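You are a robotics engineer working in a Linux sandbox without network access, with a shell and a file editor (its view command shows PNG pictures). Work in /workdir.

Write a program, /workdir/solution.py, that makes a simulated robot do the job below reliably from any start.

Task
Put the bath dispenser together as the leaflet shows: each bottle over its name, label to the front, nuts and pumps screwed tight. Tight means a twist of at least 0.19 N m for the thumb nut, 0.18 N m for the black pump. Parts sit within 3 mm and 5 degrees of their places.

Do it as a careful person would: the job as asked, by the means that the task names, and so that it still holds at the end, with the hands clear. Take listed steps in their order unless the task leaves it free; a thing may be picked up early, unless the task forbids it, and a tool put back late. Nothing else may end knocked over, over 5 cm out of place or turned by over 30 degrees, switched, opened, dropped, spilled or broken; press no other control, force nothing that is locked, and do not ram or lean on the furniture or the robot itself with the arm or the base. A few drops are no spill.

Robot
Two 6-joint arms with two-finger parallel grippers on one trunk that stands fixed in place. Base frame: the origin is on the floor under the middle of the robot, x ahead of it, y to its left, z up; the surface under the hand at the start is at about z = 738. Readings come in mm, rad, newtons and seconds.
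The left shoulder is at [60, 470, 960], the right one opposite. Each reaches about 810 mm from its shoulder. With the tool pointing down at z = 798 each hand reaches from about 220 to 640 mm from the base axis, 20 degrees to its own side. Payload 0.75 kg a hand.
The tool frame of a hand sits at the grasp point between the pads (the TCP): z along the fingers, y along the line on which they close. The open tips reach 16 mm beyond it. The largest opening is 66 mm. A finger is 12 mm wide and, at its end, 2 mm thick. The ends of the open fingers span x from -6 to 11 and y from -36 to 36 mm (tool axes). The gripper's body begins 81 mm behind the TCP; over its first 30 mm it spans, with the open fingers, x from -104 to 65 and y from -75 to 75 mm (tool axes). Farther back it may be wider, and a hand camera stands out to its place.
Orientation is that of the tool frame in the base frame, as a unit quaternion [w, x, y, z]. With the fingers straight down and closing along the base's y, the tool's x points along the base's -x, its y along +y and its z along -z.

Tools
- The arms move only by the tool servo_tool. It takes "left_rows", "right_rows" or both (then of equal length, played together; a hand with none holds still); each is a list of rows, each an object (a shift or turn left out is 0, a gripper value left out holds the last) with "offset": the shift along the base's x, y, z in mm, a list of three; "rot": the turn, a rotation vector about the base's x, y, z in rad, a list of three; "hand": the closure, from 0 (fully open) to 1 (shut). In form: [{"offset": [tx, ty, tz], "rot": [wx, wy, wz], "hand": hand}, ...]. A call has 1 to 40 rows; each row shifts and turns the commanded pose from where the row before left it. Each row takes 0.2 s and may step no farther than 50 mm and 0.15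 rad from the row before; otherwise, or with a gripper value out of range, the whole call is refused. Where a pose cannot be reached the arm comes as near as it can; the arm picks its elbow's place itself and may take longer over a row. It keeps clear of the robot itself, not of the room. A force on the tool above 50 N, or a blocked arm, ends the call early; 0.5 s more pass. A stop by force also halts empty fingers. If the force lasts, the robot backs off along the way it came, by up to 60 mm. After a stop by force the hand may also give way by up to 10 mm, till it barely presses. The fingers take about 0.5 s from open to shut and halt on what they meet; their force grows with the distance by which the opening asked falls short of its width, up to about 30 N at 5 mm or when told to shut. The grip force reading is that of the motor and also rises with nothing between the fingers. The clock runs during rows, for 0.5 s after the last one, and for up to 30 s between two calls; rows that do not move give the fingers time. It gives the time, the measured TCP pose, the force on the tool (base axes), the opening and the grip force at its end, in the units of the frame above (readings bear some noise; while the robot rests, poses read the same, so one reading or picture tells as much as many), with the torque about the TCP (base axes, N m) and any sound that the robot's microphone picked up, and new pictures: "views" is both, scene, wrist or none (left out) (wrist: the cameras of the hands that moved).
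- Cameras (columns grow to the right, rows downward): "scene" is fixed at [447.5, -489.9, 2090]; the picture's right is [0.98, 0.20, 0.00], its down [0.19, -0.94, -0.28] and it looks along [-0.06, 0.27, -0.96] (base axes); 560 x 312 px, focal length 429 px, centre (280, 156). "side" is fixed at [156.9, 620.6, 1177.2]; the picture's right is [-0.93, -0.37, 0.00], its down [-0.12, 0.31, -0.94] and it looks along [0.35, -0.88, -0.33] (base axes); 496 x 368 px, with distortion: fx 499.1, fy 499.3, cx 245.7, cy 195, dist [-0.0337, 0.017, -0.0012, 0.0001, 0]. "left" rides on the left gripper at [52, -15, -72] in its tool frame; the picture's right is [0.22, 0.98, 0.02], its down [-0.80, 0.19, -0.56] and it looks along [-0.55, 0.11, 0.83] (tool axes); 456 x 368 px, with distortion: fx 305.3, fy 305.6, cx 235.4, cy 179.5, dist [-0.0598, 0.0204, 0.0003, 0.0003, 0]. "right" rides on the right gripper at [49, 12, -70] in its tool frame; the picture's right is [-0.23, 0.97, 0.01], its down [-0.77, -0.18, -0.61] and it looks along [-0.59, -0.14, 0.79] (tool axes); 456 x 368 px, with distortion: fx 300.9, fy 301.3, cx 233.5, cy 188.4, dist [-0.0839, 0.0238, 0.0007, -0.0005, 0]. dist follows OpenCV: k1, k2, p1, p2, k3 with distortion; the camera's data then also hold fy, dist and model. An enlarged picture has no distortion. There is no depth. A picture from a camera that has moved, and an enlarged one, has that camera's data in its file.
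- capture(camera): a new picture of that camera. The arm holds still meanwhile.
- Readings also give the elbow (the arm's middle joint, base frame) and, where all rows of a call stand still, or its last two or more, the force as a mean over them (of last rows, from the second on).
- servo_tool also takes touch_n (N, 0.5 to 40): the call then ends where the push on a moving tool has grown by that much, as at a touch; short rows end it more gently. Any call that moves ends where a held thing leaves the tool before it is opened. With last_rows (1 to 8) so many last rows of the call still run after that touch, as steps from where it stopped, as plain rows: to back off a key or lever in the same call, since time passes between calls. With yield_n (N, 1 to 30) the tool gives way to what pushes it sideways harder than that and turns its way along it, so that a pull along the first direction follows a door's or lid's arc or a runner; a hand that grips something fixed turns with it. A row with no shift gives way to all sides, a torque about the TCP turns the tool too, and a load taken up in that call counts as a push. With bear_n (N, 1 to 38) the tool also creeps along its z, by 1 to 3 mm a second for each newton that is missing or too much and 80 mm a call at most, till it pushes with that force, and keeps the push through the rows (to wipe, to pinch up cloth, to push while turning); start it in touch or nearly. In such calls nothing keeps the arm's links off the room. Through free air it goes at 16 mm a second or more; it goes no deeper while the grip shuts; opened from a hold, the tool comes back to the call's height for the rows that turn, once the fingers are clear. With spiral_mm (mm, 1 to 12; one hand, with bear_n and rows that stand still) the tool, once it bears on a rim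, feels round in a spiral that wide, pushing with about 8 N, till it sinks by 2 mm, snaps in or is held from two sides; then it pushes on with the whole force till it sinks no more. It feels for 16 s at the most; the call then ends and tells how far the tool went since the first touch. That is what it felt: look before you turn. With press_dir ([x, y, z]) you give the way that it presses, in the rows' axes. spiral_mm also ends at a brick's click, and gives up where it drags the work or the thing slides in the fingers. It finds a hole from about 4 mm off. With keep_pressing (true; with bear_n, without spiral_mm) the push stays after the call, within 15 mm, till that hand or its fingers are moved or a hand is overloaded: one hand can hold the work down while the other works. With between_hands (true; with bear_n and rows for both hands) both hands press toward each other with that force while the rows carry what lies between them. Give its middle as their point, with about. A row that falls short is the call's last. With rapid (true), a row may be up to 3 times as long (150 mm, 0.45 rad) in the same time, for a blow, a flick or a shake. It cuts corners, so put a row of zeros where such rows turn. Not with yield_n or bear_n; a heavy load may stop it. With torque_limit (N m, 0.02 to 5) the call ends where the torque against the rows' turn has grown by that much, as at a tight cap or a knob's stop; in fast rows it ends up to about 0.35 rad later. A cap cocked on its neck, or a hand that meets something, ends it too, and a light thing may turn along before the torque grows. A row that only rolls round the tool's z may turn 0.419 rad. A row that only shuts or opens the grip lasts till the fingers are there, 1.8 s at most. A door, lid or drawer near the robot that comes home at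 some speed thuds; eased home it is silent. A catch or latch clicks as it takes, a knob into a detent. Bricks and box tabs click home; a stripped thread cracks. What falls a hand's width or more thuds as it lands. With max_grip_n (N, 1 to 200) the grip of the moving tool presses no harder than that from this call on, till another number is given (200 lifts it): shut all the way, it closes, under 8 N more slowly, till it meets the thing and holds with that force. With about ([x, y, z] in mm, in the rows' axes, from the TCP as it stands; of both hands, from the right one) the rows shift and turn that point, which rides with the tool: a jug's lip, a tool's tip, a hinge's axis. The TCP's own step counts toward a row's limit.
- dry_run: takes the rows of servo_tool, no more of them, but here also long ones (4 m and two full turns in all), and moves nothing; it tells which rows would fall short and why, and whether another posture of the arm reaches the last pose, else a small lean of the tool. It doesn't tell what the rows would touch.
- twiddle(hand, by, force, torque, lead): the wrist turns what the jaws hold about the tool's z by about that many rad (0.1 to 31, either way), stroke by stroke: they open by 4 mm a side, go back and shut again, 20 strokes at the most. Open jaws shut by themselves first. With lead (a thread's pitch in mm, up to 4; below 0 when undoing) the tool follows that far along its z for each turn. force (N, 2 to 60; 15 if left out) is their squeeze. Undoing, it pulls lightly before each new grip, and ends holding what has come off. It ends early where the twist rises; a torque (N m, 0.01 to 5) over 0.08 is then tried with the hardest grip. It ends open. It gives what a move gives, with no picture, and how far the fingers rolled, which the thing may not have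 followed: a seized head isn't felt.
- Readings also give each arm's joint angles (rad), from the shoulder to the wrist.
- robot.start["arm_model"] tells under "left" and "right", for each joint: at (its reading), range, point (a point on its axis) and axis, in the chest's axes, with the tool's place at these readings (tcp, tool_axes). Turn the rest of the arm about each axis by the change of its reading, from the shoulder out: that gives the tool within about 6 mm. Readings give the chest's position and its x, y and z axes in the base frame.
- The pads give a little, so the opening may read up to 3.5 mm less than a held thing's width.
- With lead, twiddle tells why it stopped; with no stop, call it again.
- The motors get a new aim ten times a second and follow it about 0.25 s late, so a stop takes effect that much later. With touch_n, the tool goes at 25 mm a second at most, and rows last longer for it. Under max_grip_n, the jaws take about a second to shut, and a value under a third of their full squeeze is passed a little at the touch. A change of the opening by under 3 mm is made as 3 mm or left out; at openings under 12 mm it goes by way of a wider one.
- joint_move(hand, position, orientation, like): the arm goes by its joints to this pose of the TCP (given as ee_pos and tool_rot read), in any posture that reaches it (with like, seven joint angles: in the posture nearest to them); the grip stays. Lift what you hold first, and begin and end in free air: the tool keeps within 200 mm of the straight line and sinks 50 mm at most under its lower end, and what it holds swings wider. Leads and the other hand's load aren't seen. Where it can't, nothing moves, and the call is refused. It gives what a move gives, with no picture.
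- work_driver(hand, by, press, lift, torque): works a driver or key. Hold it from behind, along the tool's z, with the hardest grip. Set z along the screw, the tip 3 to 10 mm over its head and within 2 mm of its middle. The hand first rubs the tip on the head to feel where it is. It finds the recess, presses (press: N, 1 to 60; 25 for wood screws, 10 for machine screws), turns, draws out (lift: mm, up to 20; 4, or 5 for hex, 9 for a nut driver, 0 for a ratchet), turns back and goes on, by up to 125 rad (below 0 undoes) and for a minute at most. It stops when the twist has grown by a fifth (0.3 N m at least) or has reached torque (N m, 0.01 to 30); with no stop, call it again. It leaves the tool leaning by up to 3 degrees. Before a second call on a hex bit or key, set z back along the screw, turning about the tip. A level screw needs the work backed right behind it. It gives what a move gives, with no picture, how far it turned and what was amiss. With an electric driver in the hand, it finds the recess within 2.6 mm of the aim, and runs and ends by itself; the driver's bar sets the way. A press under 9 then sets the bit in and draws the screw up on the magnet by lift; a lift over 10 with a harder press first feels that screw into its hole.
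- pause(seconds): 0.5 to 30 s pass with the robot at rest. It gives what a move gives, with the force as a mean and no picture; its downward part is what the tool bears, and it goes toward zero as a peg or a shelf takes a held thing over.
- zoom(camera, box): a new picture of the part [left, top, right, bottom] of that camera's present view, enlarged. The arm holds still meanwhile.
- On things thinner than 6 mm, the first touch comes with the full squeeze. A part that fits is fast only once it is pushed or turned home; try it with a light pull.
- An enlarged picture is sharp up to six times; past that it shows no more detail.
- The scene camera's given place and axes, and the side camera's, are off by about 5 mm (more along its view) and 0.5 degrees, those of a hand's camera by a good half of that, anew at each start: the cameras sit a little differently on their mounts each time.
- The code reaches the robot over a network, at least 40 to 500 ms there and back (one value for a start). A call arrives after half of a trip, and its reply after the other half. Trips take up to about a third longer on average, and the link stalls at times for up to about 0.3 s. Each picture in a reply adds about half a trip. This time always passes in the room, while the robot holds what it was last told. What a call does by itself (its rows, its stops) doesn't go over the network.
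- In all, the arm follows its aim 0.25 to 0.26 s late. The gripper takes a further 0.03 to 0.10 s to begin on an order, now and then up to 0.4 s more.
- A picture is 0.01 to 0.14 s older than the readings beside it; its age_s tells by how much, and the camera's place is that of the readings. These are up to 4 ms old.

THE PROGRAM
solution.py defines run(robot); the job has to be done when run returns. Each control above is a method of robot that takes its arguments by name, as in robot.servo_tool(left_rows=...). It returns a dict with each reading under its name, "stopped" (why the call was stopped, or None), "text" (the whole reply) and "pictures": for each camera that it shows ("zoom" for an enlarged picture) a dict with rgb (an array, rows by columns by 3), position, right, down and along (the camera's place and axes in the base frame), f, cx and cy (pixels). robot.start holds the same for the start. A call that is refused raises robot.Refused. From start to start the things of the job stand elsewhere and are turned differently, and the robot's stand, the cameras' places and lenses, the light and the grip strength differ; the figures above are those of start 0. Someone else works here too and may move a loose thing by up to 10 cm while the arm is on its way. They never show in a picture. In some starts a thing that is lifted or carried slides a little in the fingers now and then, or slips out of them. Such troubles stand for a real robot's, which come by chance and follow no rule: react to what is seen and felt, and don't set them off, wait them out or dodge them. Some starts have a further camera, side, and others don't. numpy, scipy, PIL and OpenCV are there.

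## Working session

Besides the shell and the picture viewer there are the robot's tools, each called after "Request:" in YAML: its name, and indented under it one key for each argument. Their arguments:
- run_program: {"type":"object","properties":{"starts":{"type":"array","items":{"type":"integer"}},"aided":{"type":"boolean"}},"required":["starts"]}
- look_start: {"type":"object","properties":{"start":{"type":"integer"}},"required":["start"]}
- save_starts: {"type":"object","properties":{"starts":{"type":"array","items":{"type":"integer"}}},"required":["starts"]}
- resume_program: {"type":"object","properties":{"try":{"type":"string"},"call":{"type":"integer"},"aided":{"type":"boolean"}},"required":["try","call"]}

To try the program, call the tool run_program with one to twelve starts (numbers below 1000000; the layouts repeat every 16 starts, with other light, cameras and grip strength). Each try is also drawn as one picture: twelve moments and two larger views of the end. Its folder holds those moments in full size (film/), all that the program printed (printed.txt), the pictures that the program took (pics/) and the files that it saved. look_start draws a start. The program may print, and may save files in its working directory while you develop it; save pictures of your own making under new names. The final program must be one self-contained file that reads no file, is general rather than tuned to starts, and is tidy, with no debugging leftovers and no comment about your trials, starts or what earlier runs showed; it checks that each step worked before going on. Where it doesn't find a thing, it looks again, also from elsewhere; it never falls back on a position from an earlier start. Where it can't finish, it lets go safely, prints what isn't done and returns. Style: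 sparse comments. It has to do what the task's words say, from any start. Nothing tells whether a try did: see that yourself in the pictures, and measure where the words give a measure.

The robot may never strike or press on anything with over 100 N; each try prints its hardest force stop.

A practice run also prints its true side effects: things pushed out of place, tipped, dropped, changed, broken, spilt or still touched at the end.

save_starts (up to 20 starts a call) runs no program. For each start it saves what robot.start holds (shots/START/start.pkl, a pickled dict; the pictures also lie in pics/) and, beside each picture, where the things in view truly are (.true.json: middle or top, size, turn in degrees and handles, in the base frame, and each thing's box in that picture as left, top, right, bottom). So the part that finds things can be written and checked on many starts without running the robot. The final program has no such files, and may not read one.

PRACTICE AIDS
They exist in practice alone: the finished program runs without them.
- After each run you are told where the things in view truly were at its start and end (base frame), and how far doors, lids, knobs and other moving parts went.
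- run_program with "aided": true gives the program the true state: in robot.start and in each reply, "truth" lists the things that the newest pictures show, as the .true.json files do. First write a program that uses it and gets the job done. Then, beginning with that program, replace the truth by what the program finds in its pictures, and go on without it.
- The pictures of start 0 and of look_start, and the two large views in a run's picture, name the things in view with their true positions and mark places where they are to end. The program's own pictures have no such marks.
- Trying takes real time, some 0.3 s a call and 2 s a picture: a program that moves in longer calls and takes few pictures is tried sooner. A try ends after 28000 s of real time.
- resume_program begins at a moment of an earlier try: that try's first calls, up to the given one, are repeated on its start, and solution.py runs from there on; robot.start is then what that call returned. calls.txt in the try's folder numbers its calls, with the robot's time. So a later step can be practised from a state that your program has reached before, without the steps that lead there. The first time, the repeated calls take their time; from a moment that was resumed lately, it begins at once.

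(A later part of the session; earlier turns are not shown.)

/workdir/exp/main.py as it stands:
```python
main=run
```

```bash
cd /workdir && cat build.py dev.sh
```

```text
"""usage: build.py [dev files...]; with none, the final program is built."""
import sys,glob,re
final=len(sys.argv)==1
parts=[open(f).read() for f in sorted(glob.glob('/workdir/src/*.py'))]
s='\n\n'.join(p.rstrip('\n')+'\n' for p in parts)
if final:
    s=''.join(l for l in s.splitlines(True) if not l.rstrip().endswith('#D'))
else:
    s+='\n\n'+open('/workdir/exp/dev.py').read()
    open('/workdir/exp/sol.py','w').write(s)
    for f in sys.argv[1:]:
        if f!='-': s+='\n\n'+open(f).read()
open('/workdir/solution.py','w').write(s)
compile(s,'solution.py','exec')
#!/bin/bash
cd /workdir && python3 build.py exp/main.py "$@" exp/devrun.py
```

```bash
cd /workdir && cat src/j_job.py src/h_cell.py
```

```text
# ---------------------------------------------------------------- the job

ORDER = ['bottle'] * 3 + ['plate'] + ['nut'] * 2 + ['pump'] * 3


class Job(Handler):
    def __init__(self, robot):
        super().__init__(robot)
        self.stand, self.reference, self.done = None, None, []

    def survey(self):
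        """Finds everything; returns the bottles in the order of their name tags."""
        views = self.calibrate()
        self.reference = overview = self.overview()
        self.things = find_all(overview, views, self.table)
        self.stand, bottles = self.things[0], self.every('bottle')
        if self.stand.T[0, 1] < 0:
            self.stand.T = self.stand.T @ pose(R=rot(Z * PI))
        self.holes = [self.every('block')[0].local(pump.place) for pump in self.every('pump')]
        for thing in self.things:
            thing.hue = hue_of(thing, overview)
        for bottle in bottles:
            bottle.signs = label_signs(bottle, [overview] + views, self.besides(bottle))
        return [bottles[i] for i in assign([self.tag(x, views) for x in (-PITCH, 0, PITCH)], [t.hue for t in bottles])]

    def front_view(self, thing, T, middle, half):
        corners = middle + np.array([[u, 0, v] for u in (-1, 0, 1) for v in (-1, 0, 1)]) * half
        return self.view_of(thing, thing.at(T).point(corners), -T[:3, 1])

    def tag(self, x, views):
        for _ in range(2):
            found = tag_hues(self.stand, x, filter(None, views), self.besides(self.stand))
            if found:
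                return np.median(found, axis=0)
            views = [self.front_view(self.stand, self.stand.T, (x, -46, 25), (24, 0, 12))]
        return np.full(3, np.nan)

    def face(self, bottle, surely):
        """Turns the bottle's frame so that the label is its front; looks at its sides while in doubt."""
        unseen = [0, 1, 2, 3]
        while unseen and (surely or np.diff(np.sort(bottle.signs))[-1] < 0.25):
            quarter = max(unseen, key=lambda i: bottle.signs[i])
            unseen.remove(quarter)
            view = self.front_view(bottle, bottle.T @ pose(R=rot(Z * quarter * PI / 2)), (0, -25, 66), (14, 0, 28))
            if view:
                self.locate(bottle, [view, self.from_above(bottle.surface())])
                signs = label_signs(bottle, [view], self.besides(bottle))
                bottle.signs = np.clip(bottle.signs, -1, 1) + signs
                surely = surely and signs[quarter] < 0
            trace('face', quarter, bool(view), bottle.signs)  #D
        quarter = int(bottle.signs.argmax())
        bottle.T, bottle.signs = bottle.T @ pose(R=rot(Z * quarter * PI / 2)), np.roll(bottle.signs, -quarter)

    def searches(self, part, overview):
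        """Views in which to seek a part, the parts of them that count, and the heights at which it may be."""
        last_seen = part.place
        yield overview, changed(self.reference, overview, [part.surface(), part.at(part.noted).surface()]), (0, 12, 40, 80, 120)
        yield overview, overview, (0, 120)
        patch = np.array([[x, y, self.table + 5] for x in range(-120, 121, 40) for y in range(-120, 121, 40)])
        for spot in sorted(itertools.product((330, 560), range(-440, 441, 220), (0,)), key=lambda p: norm(p - last_seen))[:6]:
            for side in -1, 1:
                view = self.view_of(part, patch + spot, np.array([-0.1, 0.4 * side, 1]))
                if view:
                    yield view, view, (0, 40)

    def examine(self, tracker, view, lead, shown=4):
        """Looks closely at the first poses of a lead; returns the rating of the best pose there, and that pose."""
        part, believed = tracker.part, tracker.part.T
        part.T, points = lead[0].T, np.concatenate([thing.core()[::9] for thing in lead[:shown]])
        views = [view, *filter(None, [self.view_of(part, points, np.array([-0.5, side, 1])) for side in (-0.6, 0.6)])]
        part.T = believed
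        rating, T = tracker.settled(lead, views) if len(views) > 1 else (0.0, believed)
        trace('REFOUND', part.kind, rating, len(views), part.at(T).middle(), np.degrees(tilt_of(T)), tracker.gap(part.at(T))); note(part, T, lead, views, tracker.others)  #D
        if rating > 0.35 and np.ptp([thing.middle() for thing in lead[:shown]], axis=0).max() > np.ptp(part.core(), axis=0).max():
            closer = self.examine(tracker, view, [part.at(T)] + lead, 1)
            return closer if closer[0] else (rating, T)
        return rating, T

    def seek(self, part, overview, others):
        """Finds a part that may have moved or fallen, and makes sure of its pose from close by."""
        tracker, best = Tracker(part, others, self.table), (0.0, part.T)
        if self.host_of(part, part.T) and tracker.gap(part) < 3:
            best = self.examine(tracker, overview, [part.at(part.T)])
        for stage, (view, searched, heights) in enumerate(self.searches(part, overview)):
            for lead in itertools.islice(tracker.leads(view, searched, heights), 3 if view is overview else 1):
                if best[0] < 0.5:
                    best = max(best, self.examine(tracker, view, lead), key=lambda pair: pair[0])
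            if best[0] > max(0.47 - 0.025 * stage, 0.37):
                part.T, part.signs = best[1], np.zeros(4)
                return
        raise Failed(f'the {part.kind} cannot be found')

    def track(self, host, overview):
        """Finds the stand or the block after a push, by its own outline or by that of the plate on it."""
        finder, guesses = Finder(overview, self.table), []
        for mark in [host] + [t for t in self.riders(host) if t.kind == 'plate']:
            variants = [mark.at(pose(Z * mark.place[2], rot(Z * by) @ mark.T[:3, :3])) for by in np.arange(-1, 1, 0.025)]
            found = finder.search(variants, 12, lambda t: norm(t.place - mark.place) < 130)
            guesses += [t.T @ inv(mark.T) @ host.T for _, t in found]
        if not self.locate(host, [overview], guesses=guesses, least=0.25) and host is self.stand:
            raise Failed('the stand cannot be found')

    def refresh(self, suspect=None):
        """Checks from above that the loose things are where they were, and finds those that are not."""
        def strayed(thing):
            now, before = thing.at(thing.T), thing.at(thing.T)
            (share, count), (former, _) = [fit(t, [view], self.besides(thing), STANDING)
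                                           for t, view in ((now, overview), (before, self.reference))]
            trace('check', thing.kind, share, former, rel(thing.T, now.T))  #D
            return count > 25 and (share < max(0.75 * former, 0.22) or norm(now.surface() - thing.surface()).max() > 4)

        overview = self.overview()
        for host in self.every('stand') + self.every('block'):
            if suspect or strayed(host):
                self.track(host, overview)
        lost = [t for t in self.besides(*self.done) if t is suspect or t.kind in LIFT and strayed(t)]
        for part in list(lost):
            self.seek(part, overview, self.besides(*lost))
            lost.remove(part)
        self.reference = overview
        for thing in self.things:
            thing.noted, self.farthest = thing.T, max(self.farthest, thing.surface()[:, 0].max())

    def seat(self, spot):
        return pose(self.stand.point(spot), self.stand.T[:3, :3])

    def sits(self, part, spot):
        off = inv(self.seat(spot)) @ part.T
        if part.kind in LEAD:
            return norm(off[:2, 3]) < dict(nut=10, pump=30)[part.kind] and -10 < off[2, 3] < 2.8 and tilt_of(off) < 0.12
        turn = wrap(yaw_of(off), 2 * PI if part.kind == 'bottle' else PI)
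        return norm(off[:3, 3]) < 3 and max(tilt_of(off), abs(turn)) < np.radians(4.5)

    def carry(self, part, way):
        """One leg; after trouble, what is still held goes back to where it came from, or to another safe place."""
        arm, grasp = way.arm, way.grasp
        self.take(arm, grasp, part)
        if not grasp.lift:
            return self.drag(arm, grasp, way.end)
        origin = part.T
        try:
            self.lift(arm, grasp)
            self.put(arm, grasp, self.refuge(arm, way.end))
        except Failed as trouble:
            trace('TROUBLE in carry', trouble)  #D
            if arm.held:
                self.put(arm, grasp, self.refuge(arm, origin))
            raise

    def release(self):
        """Sets down what is still held, in the open if it hangs free, and takes the hands off."""
        for arm in self.arms.values():
            with contextlib.suppress(Failed, self.robot.Refused):
                if arm.held and self.room_with_load(arm, arm.q) > 3:
                    self.travel(arm, shifted(self.refuge(arm, arm.held.T, True) @ inv(arm.grip), 30 * Z))
            with contextlib.suppress(Failed, self.robot.Refused):
                if arm.held:
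                    arm.lower(self.table, 22)
            with contextlib.suppress(Failed, self.robot.Refused):
                if arm.held or arm.T[2, 3] < self.table + 200:
                    self.let_go(arm)

    def bring(self, part, plan):
        """Carries a part till the plan has no further leg; after trouble it looks at everything anew."""
        stale, suspect = True, None
        for _ in range(20):
            try:
                if stale:
                    self.refresh(suspect)
                way = plan()
                if way is None:
                    return
                trace('LEG', part.kind, way.arm.name, 'lean', np.degrees(way.grasp.lean), 'w', way.grasp.width, apply(way.grasp.T, (PAD_X, 0, 13)), part.place, way.end[:3, 3], 'tilt', np.degrees([tilt_of(part.T), tilt_of(way.end)]).round(), 'margin', self.margin)  #D
                self.carry(part, way)
                stale = False
            except (Failed, self.robot.Refused, ValueError, cv2.error) as trouble:
                print('Trying again:', trouble)
                trace('TROUBLE', trouble if isinstance(trouble, Failed) else traceback.format_exc()); spy(part.place, 100)  #D
                self.release()
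                stale, suspect = True, part
        raise Failed(f'the {part.kind} could not be fitted')

    def make_way(self, nut, part, spot):
        def plan():
            return self.next_leg(nut, None) if self.hemmed_in(nut, part, self.seat(spot)) else None

        if plan():
            self.bring(nut, plan)

    def install(self, part, spot):
        def plan():
            if part.kind == 'bottle':
                self.face(part, self.sits(part, spot))
            if not self.sits(part, spot):
                return self.next_leg(part, self.seat(spot))
            if part.kind in LEAD:
                self.screw(part, spot)

        for nut in self.every('nut') if part.kind not in LEAD else []:
            self.make_way(nut, part, spot)
        self.bring(part, plan)
        self.done.append(part)

    def assemble(self):
        for bottle, x in zip(self.survey(), (-PITCH, 0, PITCH)):
            self.install(bottle, (x, 0, FLOOR))
        self.install(self.every('plate')[0], (0, 0, POST_TOP))
        for nut, x in zip(sorted(self.every('nut'), key=lambda t: t.place[0]), (-STUD_X, STUD_X)):
            self.install(nut, (x, 0, NUT_SET))
        for pump, x in zip(sorted(self.every('pump'), key=lambda t: t.place[0]), (-PITCH, 0, PITCH)):
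            self.install(pump, (x, 0, FLOOR + PUMP_SET))


def run(robot):
    job = Job(robot)
    try:
        job.assemble()
        print('The dispenser is assembled.')
    except Exception as trouble:
        trace(traceback.format_exc())  #D
        print(f'Not done: {trouble}. Still to be fitted:', ', '.join(ORDER[len(job.done):]))
        job.release()
    for arm in job.arms.values():
        with contextlib.suppress(Failed, robot.Refused):
            job.park(arm)
# ---------------------------------------------------------------- looking and handling

# bearing and radius of the wrist, height, lean, side lean and turn of the tool
SURVEY = [(0.0, 330, 1000, 0, 0, 0.9), (0.1, 520, 960, 0, 0, 2.0), (0.6, 560, 955, -0.3, 0, 2.6),
          (1.0, 420, 990, 0, 0.35, 1.3), (1.05, 540, 955, 0.4, 0, 0.7), (0.7, 330, 955, 0.5, 0, 0),
          (0.75, 520, 1010, 0, -0.35, 0), (1.1, 520, 955, 0.3, 0, -0.5), (0.9, 560, 955, 0, 0, -1.4),
          (0.5, 540, 965, -0.3, 0, -2.6), (0.35, 440, 955, 0, 0.35, -1.7), (0.2, 330, 960, 0.35, -0.3, -0.7)]


class Cell(Planner):
    def __init__(self, robot):
        super().__init__()
        self.robot, self.scene = robot, View(robot.start['pictures']['scene'])
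        self.arms = {name: Arm(self, name) for name in ('left', 'right')}

    def area(self):
        grid = np.meshgrid(np.arange(215, 800, 15), np.arange(-600, 540, 15), self.table + np.array([0, 160]))
        return np.stack(grid, -1).reshape(-1, 3)

    def park(self, arm):
        """Swings the arm out to where it hides the least of the table."""
        def shown(q):
            view = View(self.robot.start['pictures']['scene'])
            view.cover_balls(arm.bulk(q))
            return view.shows(self.area()).mean() - 0.05 * abs(q[0]) + 0.05 * q[1]

        rest = max((np.array([-out * arm.side, lift, 1.5 - lift, 0, 1.5, 0])
                    for out in (1.2, 1.55, 1.85) for lift in (-0.1, -0.5)), key=shown)
        if np.abs(arm.q - rest).max() > 0.15:
            arm.go(self.route(arm, arm.kin.tool(rest)), 1.5)

    def travel(self, arm, T):
        for other in self.arms.values():
            if other is not arm:
                self.park(other)
        path = arm.held and self.low_route(arm, T)
        trace('LOW', path and len(path)) if arm.held else 0  #D
        arm.go(path or self.route(arm, T), 0.6 if arm.held else 1.0)

    def scene_part(self, box):
        view = View(self.robot.zoom(camera='scene', box=box.tolist())['pictures']['zoom'])
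        view.T = self.scene.T
        for arm in self.arms.values():
            view.cover_balls(arm.bulk(arm.q))
        return view

    def from_above(self, points):
        return self.scene_part(self.scene.box_around(points, 25))

    def overview(self):
        for arm in self.arms.values():
            self.park(arm)
        size = np.array(self.scene.valid.shape[::-1])
        tile = size / min(6, self.scene.depth(np.array([500, -50, self.table])) / self.scene.f)
        uv = self.scene.pixels(self.area())[self.scene.shows(self.area())]
        corners = np.clip(uv.min(0) + np.unique((uv - uv.min(0)) // (tile - 3), axis=0) * (tile - 3), 0, size - tile)
        return stitched([self.scene_part(np.r_[corner, np.minimum(corner + tile, size)]) for corner in corners])

    def view_of(self, thing, points, facing):
        """A hand picture of some points of a thing, as nearly from the given side as can be, or None."""
        others, middle, best = self.besides(thing), points.mean(0), (0.15, None, None)
        nearest = np.clip(np.ptp(points, axis=0).max(), 180, 270)
        for arm, distance, aside, above in itertools.product(
                self.arms.values(), nearest + np.array([0, 70, 150]), np.linspace(-1.2, 1.2, 9), (0.6, 0.8, 1.0, 1.2)):
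            way = level(heading(facing) + aside) * np.cos(above) + Z * np.sin(above)
            worth = way @ unit(facing) * (nearest / distance) ** 0.5
            R = tool_axes(heading(-way), PI / 2 - above - 0.6)
            R = rot(aligning(R @ arm.lens[:3, 2], -unit(way - 0.12 * Z))) @ R
            eye = middle + distance * way
            T = pose(eye - R @ arm.lens[:3, 3], R)
            if worth > best[0] and arm.solve(T, 0.06) is not None and self.room(arm.body(arm.solve(T), OPEN), self.things) > 30:
                worth *= (1 - np.any([t.hides(points, eye, 1) for t in others], 0).mean()) ** 4
                best = max(best, (worth, arm, T), key=lambda option: option[0])
        _, arm, T = best
        if arm is None:
            return None
        self.travel(arm, T)
        arm.open()
        return arm.picture(points, 25)

    def calibrate(self):
        """Looks at the table from many postures; returns the hands' pictures."""
        calibration, views = Calibration(self.overview(), self.arms), []
        for arm in self.arms.values():
            matched = 0
            for bearing, radius, z, lean, side, turn in SURVEY:
                R = tool_axes((bearing - turn) * arm.side, lean, side * arm.side)
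                spot = arm.kin.shoulder + level(bearing * arm.side) * radius + R[:, 2] * HAND
                arm.go(self.crossing(arm, arm.q, arm.kin.joints(pose(np.r_[spot[:2], z], R))), 1.4)
                arm.send([{}])
                views.append(arm.picture())
                matched += calibration.add(views[-1])
            self.park(arm)
            if matched < 6:
                raise Failed(f'the {arm.name} arm could not be calibrated')
        calibration.solve()
        self.scene.T, self.table = calibration.scene, calibration.table
        for view in views:
            view.T = self.arms[view.name].kin.camera(view.q, view.given)
        return views
```

```bash
cd /workdir && cat src/f_arm.py src/d_vision.py
```

```text
# ---------------------------------------------------------------- one arm

OPEN, TIP, PAD_X, REACH = 66.0, 16.0, 2.5, 595.0
SHOULDER_JOINT, SHOULDER_STRENGTH = np.eye(6)[1], 12.45  # N m
STIRS = 2, 3.2, 4.4, 5.6, 7, 8.5, 10
FINGER = np.array([[[x, y, z] for x in np.linspace(*xs, 5) for y in ys]
                   for z, xs, ys in ((TIP, (-3, 8), (0, 2)), (-50, (-28, 28), (6, 31)))])


def balls(xs, ys, zs, radius):
    return [[x, y, z, radius] for x in xs for y in ys for z in zs]


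HAND_BALLS = np.array(
    balls((-12, 15), np.linspace(-64, 64, 9), (-87,), 14) + balls((0,), (0,), range(-115, -221, -21), 33)
    + balls((-92,), (-12, 12), (-118,), 16) + balls((-70, -45), (-12, 12), (-128,), 16)
    + balls((42, 56), (-14, 0, 14), (-80,), 14))


def fingers(width, shares=(0, 1)):
    one = np.concatenate([FINGER[0] + s * (FINGER[1] - FINGER[0]) for s in shares]) + Y * width / 2
    return np.array([one, one * (1, -1, 1)])


def between(a, b, share):
    return pose(a[:3, 3] + share * (b - a)[:3, 3], rot(share * rotvec(b @ inv(a))) @ a[:3, :3])


class Arm:
    """Moves by true poses, making up for the sag and the friction of the joints."""

    def __init__(self, cell, name):
        self.cell, self.robot, self.name, self.side = cell, cell.robot, name, 1 if name == 'right' else -1
        start = self.robot.start
        self.kin = Kinematics(SHOULDER * (1, -self.side, 1))
        self.held = self.grip = None
        self.play = np.zeros(6)
        self.read(start)
        self.optics = start['pictures'][name]
        self.lens = inv(self.kin.as_read(self.q)) @ View(self.optics).given

    def read(self, reply):
        angles = np.array(reply[self.name + '_joint angles'])
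        self.q = angles[[0, 1, 3, 4, 5, 6]] * [self.side, 1, 1, self.side, 1, self.side]
        self.rounding = reply[self.name + '_ee_pos'] - self.kin.as_read(self.q)[:3, 3]
        self.width = reply[self.name + '_grip_width']
        self.force = np.array(reply[self.name + '_contact_force'])
        self.torque = np.array(reply[self.name + '_ft_torque'])
        if self.held:
            self.held.T = self.T @ self.grip

    @property
    def T(self):
        return shifted(self.kin.tool(self.q), self.rounding)

    def wrist(self, T):
        return T[:3, 3] - HAND * T[:3, 2] - self.kin.base[:3, 3]

    def solve(self, T, margin=0.0):
        """Joint angles for a pose, or None."""
        if norm(self.wrist(T)) > REACH - 50 * margin:
            return None
        q = self.kin.joints(T)
        return q if within_limits(q, margin) else None

    def midway(self, a, b, share):
        """The tool's pose on the straight way between two postures, turned the way round that the joints allow."""
        A, B, rough = self.kin.tool(a), self.kin.tool(b), (b - a) @ (1, 0, 0, 0, 0, -1)
        turn = rough + wrap(twist_of(B @ inv(A)) - rough)
        T = between(A, turned(B, -Z * turn, B[:3, 3]), share)
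        return turned(T, Z * turn * share, T[:3, 3])

    def pulled_in(self, T, reach=REACH):
        wrist = self.wrist(T)
        excess = norm(wrist[:2]) - np.sqrt(max(reach ** 2 - wrist[2] ** 2, 0))
        return shifted(T, -level(heading(wrist)) * max(excess, 0))

    def leaned_in(self, T, reach):
        for _ in range(12):
            wrist = self.wrist(T)
            if norm(wrist) > reach:
                T = turned(T, 0.025 * np.cross(level(heading(wrist)), Z), T[:3, 3])
        return self.pulled_in(T, reach)

    def moment(self, T, load=None):
        """The moment of the arm's weight, and of a load's, about the shoulder."""
        q = self.kin.joints(T)
        far_end = 1.13 * T[:3, 2] + (load.weight * (load.place - self.kin.shoulder) / 1000 if load else 0)
        return 6.86 * np.sin(q[1] + 0.169) + 4.19 * np.sin(q[1] + q[2]) + far_end @ level(q[0])

    def strain(self, T, load=None):
        """By how much the shoulder may be too weak to rise from this pose with its load."""
        load = load or self.held and self.held.at(T @ self.grip)
        return max(self.moment(T, load) - SHOULDER_STRENGTH, 0.0) if load and load.weight else 0.0

    def weigh(self):
        """The weight of a load that the shoulder has just lifted against its friction."""
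        effort = np.cross(self.wrist(self.T), self.force) @ np.cross(Z, level(self.q[0]))
        return (effort - 380 * self.moment(self.T)) / (1.35 * self.lever())

    def spared(self, T):
        """The pose, tipped a little about the load if a strained shoulder would have to rise for it."""
        for _ in range(12 if self.strain(self.T) else 0):
            if self.kin.joints(T)[1] < self.q[1]:
                T = turned(T, 0.004 * np.cross(Z, level(self.q[0])), (T @ self.grip)[:3, 3])
        return T

    def eased(self, path):
        """The path, pulled in so that a strained shoulder only sinks along it."""
        eased = [path[-1]]
        for q in path[-2::-1]:
            while q[1] > eased[-1][1] and self.strain(self.kin.tool(q)):
                q = self.kin.joints(shifted(self.kin.tool(q), -3 * level(q[0])))
            eased.append(q)
        return eased[::-1]

    def body(self, q, width):
        """Balls (x, y, z, radius) that cover the fingers, the hand and the forearm."""
        T, elbow, wrist = chain(q + self.kin.bent(q))
        pads = fingers(width, (0, 0.06, 0.13, 0.22, 0.33, 0.47, 0.62, 0.8, 1)).reshape(-1, 3)
        centres = np.r_[apply(T, np.r_[pads, HAND_BALLS[:, :3]]), np.linspace(wrist, elbow, 10)]
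        return np.c_[apply(self.kin.base, centres), np.r_[np.zeros(len(pads)), HAND_BALLS[:, 3], np.full(10, 30)]]

    def bulk(self, q):
        """Balls that cover the whole arm."""
        body = self.body(q, self.width)
        return np.r_[body, np.linspace(body[-1] + (0, 0, 0, 25), np.r_[self.kin.shoulder, 55], 8)]

    def aim(self, q):
        return q - [0, 0.015 * np.sin(q[1] + BEND) + 0.006, 0.008, 0, 0, 0] + self.play

    def twist(self):
        """The torque against a clockwise turn, by the measure in which the joints' friction shows less."""
        return min(self.torque[2], self.torque @ self.T[:3, 2] / self.T[2, 2])

    def send(self, rows, **options):
        width = self.width
        # A torque limit acts about the axis of a call's first row.
        roll = [{'rot': (0.004 * self.T[:3, 2]).tolist()}] if 'torque_limit' in options else []
        for first in range(0, len(rows), 39):
            reply = self.robot.servo_tool(**{self.name + '_rows': roll + rows[first:first + 39]}, **options)
            for arm in self.cell.arms.values():
                arm.read(reply)
            if 'out of reach' in reply['text']:
                reply['stopped'] = reply['stopped'] or 'out of reach'
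            if reply['stopped']:
                self.play = self.play + self.q - self.aim(self.q)
                break
        if self.held and self.width < 3:
            lost, self.held = self.held, None
            raise Failed(f'the {lost.kind} slipped out of the fingers')
        if self.held and self.width < width - 8:
            raise Failed(f'the {self.held.kind} slid through the fingers')
        return reply

    def rows(self, aims, stride=1):
        poses, rows = [self.kin.as_read(q) for q in aims], []
        for a, b in zip(poses, poses[1:]):
            shift, turn = (b - a)[:3, 3], rotvec(b @ inv(a))
            parts = int(max(norm(shift) / 49, norm(turn) / 0.148) / stride) + 1
            rows += [{'offset': (shift / parts).tolist(), 'rot': (turn / parts).tolist()} for _ in range(parts)]
        return rows

    def steps(self, path, pace):
        """Rows that go through a list of joint angles, gently at both ends."""
        path = np.array([self.q] + list(path))
        poses = [self.kin.as_read(q) for q in path]
        folding = np.abs(np.diff(path[:, 2])) / np.clip(0.1 * path[1:, 2] - 0.02, 0.03, 0.2)
        run = np.cumsum([0] + [max(norm((b - a)[:3, 3]) / 32, norm(rotvec(b @ inv(a))) / 0.105, fold, 1e-6)
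                               for a, b, fold in zip(poses, poses[1:], folding)])
        count = int(np.ceil(run[-1] / pace + np.clip(run[-1] / pace, 1, 2)))
        speeds = np.minimum(3, np.minimum(np.arange(count), np.arange(count)[::-1]) + 1)
        marks = np.cumsum(speeds) / speeds.sum() * run[-1]
        aims, last = [self.aim(self.q)], self.q
        friction = np.array([0.001, 0.00155 * abs(self.moment(poses[-1], self.held)), 0.005, 0.002, 0.002, 0.002])
        for q in np.array([np.interp(marks, run, column) for column in path.T]).T:
            self.play, last = np.clip(self.play + 16 * (q - last), -friction, friction), q
            aims.append(self.aim(q))
        return self.rows(aims, 3 if pace > 1 else 1)

    def follow(self, path, pace=1.0, **options):
        if pace > 1:
            options['rapid'] = True
        return self.send(self.steps(path, pace), **options)

    def go(self, path, pace):
        """Goes through free air. Friction in the joints can pass for a push, so it goes on slower after a stop."""
        for tried in range(4):
            before = self.T
            if not self.follow(path, pace)['stopped']:
                return
            if tried and norm((self.T - before)[:3, 3]) < 4:
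                break
            path, pace = path[np.argmin(norm(path - self.q)):], 0.45 * min(pace, 1)
        raise Failed('the arm was stopped on its way')

    def line(self, a, b):
        count = int(max(norm((b - a)[:3, 3]) / 10, norm(rotvec(b @ inv(a))) / 0.08)) + 1
        return [self.kin.joints(self.pulled_in(between(a, b, (i + 1) / count))) for i in range(count)]

    def slide(self, T, pace=0.4):
        self.go(self.line(self.kin.tool(self.q), shifted(T, -self.rounding)), pace)

    def lever(self):
        return norm((self.T[:3, 3] - self.kin.shoulder)[:2])

    def raised(self, T, by):
        """The pose from which the shoulder alone lowers the tool to T."""
        return self.kin.tool(self.kin.joints(T) - SHOULDER_JOINT * by / self.lever())

    def settle(self, T, tolerance=1.0, points=((PAD_X, 0, TIP),), slack=1.5):
        """Corrects the pose till the given points of the tool are where T puts them."""
        wanted, owed, rise = T, 0.0, 0.0
        for tried in range(10):
            T, asked = self.spared(wanted), rise
            error = apply(T, points) - apply(self.T, points)
            aside, rise = max(norm(error[:, :2]).max(), 40 * norm(rotvec(T @ inv(self.T)))), error[:, 2].mean()
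            trace('settle %.1f %.1f' % (aside, rise))  #D
            if max(aside / tolerance, abs(rise) / slack) < 1 + 0.08 * tried:
                return
            owed = owed - rise if rise < 0.6 * asked < 0 else 0
            if owed > 14:
                self.play[1] += owed / self.lever()
                raise Failed('something is under the hand')
            self.slide(shifted(T, -Z * rise * (abs(rise) < 0.6 * slack)))

    def lower(self, z, press=9.0):
        """Sinks by the shoulder alone till the tool is at height z or bears on something."""
        owed = 0.0
        while owed < press and self.T[2, 3] > z:
            before = self.T[2, 3]
            step = np.clip(before - z + 1.5, 4, 8)
            self.follow([self.q + SHOULDER_JOINT * step / self.lever()], 0.2)
            owed = max(owed + step - before + self.T[2, 3], 0)
            trace('lower %.1f owed %.1f' % (self.T[2, 3] - z, owed), self.force)  #D
        self.play[1] += owed / self.lever()
        return self.T[2, 3] <= z

    def stir(self, z):
        """Slides a load that bears on a rim in widening circles, with the shoulder and elbow still, till it sinks to z."""
        start, joints = self.q, np.eye(6)[[0, 3, 4]]
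        reach = [((self.kin.tool(start + 1e-3 * joint) - self.kin.tool(start)) @ self.grip)[:2, 3] / 1e-3 for joint in joints]
        for radius in STIRS:
            circle = radius * level(np.linspace(0, 2.2 * PI, 14) + radius)[:, :2] @ np.linalg.pinv(reach) @ joints
            if self.send(self.rows(self.aim(start) + np.r_[0 * circle[:1], circle, 0 * circle[:1]]))['stopped']:
                return False
            trace('stir', radius, self.T[2, 3] - z, (self.T - self.kin.tool(start))[:2, 3])  #D
            if self.T[2, 3] <= z:
                break
        self.play = self.play + start - self.q
        return self.T[2, 3] <= z

    def shut(self):
        self.send([{'hand': 1.0}])

    def open(self, width=OPEN):
        return self.send([{'hand': float(np.clip(1 - width / OPEN, 0, 1))}])

    def picture(self, points=None, margin=12):
        """An undistorted picture, enlarged to the given points, with the fingers masked."""
        size = np.array(self.optics['rgb'].shape[1::-1], float)
        box = np.r_[0, 0, size]
        if points is not None:
            plain = View(self.optics)
            plain.T = self.T @ self.kin.mount @ self.lens
            box = plain.box_around(points, margin)
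        view = View(self.robot.zoom(camera=self.name, box=box.tolist())['pictures']['zoom'], self)
        view.T = self.kin.camera(self.q, view.given)
        for finger in fingers(self.width - 2, (-0.015, 1)):
            view.cover(apply(self.T, finger))
        return view
# ---------------------------------------------------------------- fitting shapes to pictures

STANDING = np.array([8, 8, 0.15, 0.0005, 0.0005, 0.15, 0])
UNTURNED = np.array([8, 8, 0.15, 0.0005, 0.0005, 0.008, 0])
LOOSE = np.array([8, 8, 8, 0.15, 0.15, 0.15, 0])
IN_HAND = np.array([1.5, 0.3, 1.0, 0.01, 0.05, 0.005, 0])
SLIPPED = np.array([6, 0.5, 4, 0.015, 0.12, 0.01, 0])
WIDE = 5, 4, 3, 2, 1.4, 1, 0.6
RISING, GROWING = np.eye(7)[2] * 3, np.eye(7)[6] * 0.02


def seen_edges(view, thing, others):
    points, along = thing.outline(view.eye)
    keep = view.shows(points)
    for other in [thing] + others:
        if keep.any():
            keep[keep] = ~other.hides(points[keep], view.eye, -0.3 if other is thing else 0.8)
    return points[keep], along[keep]


def find_edges(view, points, along, reach):
    """For each point: the direction across its edge, how far off the seen edge lies, and a weight."""
    across = unit(np.cross(along, points - view.eye))
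    pixel = np.median(view.depth(points)) / view.f
    reach = max(reach, 1.2 * pixel)
    step = max(reach / 8, 0.5 * pixel)
    n = int(2 * reach / step) + 3
    offsets = np.arange(-n, n + 1) * step
    grid = (points[:, None, None] + along[:, None, None] * np.linspace(-1.2, 1.2, 5)[:, None, None]
            + across[:, None, None] * offsets[:, None])
    profile = view.smooth_at(view.pixels(grid).reshape(len(points), -1, 2), 0.6 * step / pixel).reshape(grid.shape).mean(1)
    slope = norm(profile[:, 2:] - profile[:, :-2])
    left, middle, right = slope[:, :-2], slope[:, 1:-1], slope[:, 2:]
    worth = np.sqrt(middle) * (middle > left) * (middle >= right) * np.exp(-0.5 * (offsets[2:-2] / reach) ** 2)
    pick = np.arange(len(points)), worth.argmax(1)
    fraction = (right - left)[pick] / np.maximum(2 * (2 * middle - left - right)[pick], 1e-6)
    strength = middle[pick] * (worth[pick] > 0)
    grain = 4 * np.percentile(slope, 30) + 0.5
    return across, offsets[2:-2][pick[1]] + step * np.clip(fraction, -1, 1), strength ** 2 / (strength ** 2 + grain ** 2)


def fit(thing, views, others, spread, pivot=None, reaches=(3, 3, 2, 1.4, 1, 0.6, 0.4), sides=1.0):
    """Moves a thing onto its edges in the views; spread tells how freely it shifts, turns and grows in the pivot's
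    frame. Returns the share of the edge points that were found, upright ones weighted by sides, and their number."""
    pivot = pose(thing.place) if pivot is None else pivot
    held, scale, total = inv(pivot) @ thing.T, thing.scale, np.zeros(7)
    prior = np.diag(1 / np.maximum(spread, 1e-6) ** 2)
    for reach in reaches:
        rows = []
        for view in views:
            points, along = seen_edges(view, thing, others)
            if len(points) > 5:
                across, off, weight = find_edges(view, points, along, reach)
                slopes = np.c_[across @ pivot[:3, :3], np.cross(points - pivot[:3, 3], across) @ pivot[:3, :3],
                               ((points - thing.place) * across).sum(1)]
                rows.append((slopes, off, weight, np.where(np.abs(along @ thing.T[:3, 2]) > 0.5, sides, 1)))
        if not rows:
            return 0.0, 0
        slopes, off, weight, counts = map(np.concatenate, zip(*rows))
        step = np.zeros(7)
        for _ in range(4):
            w = weight / (1 + (2 * (off - slopes @ step) / reach) ** 2) / max(reach, 0.6) ** 2
            step = np.linalg.solve(slopes.T @ (slopes * w[:, None]) + prior, slopes.T @ (w * off) - prior @ total)
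        total += step
        thing.T, thing.scale = pivot @ pose(total[:3], rot(total[3:6])) @ held, scale * (1 + total[6])
    return float(np.average(weight * (np.abs(off - slopes @ step) < 0.7), weights=counts)), len(off)
```

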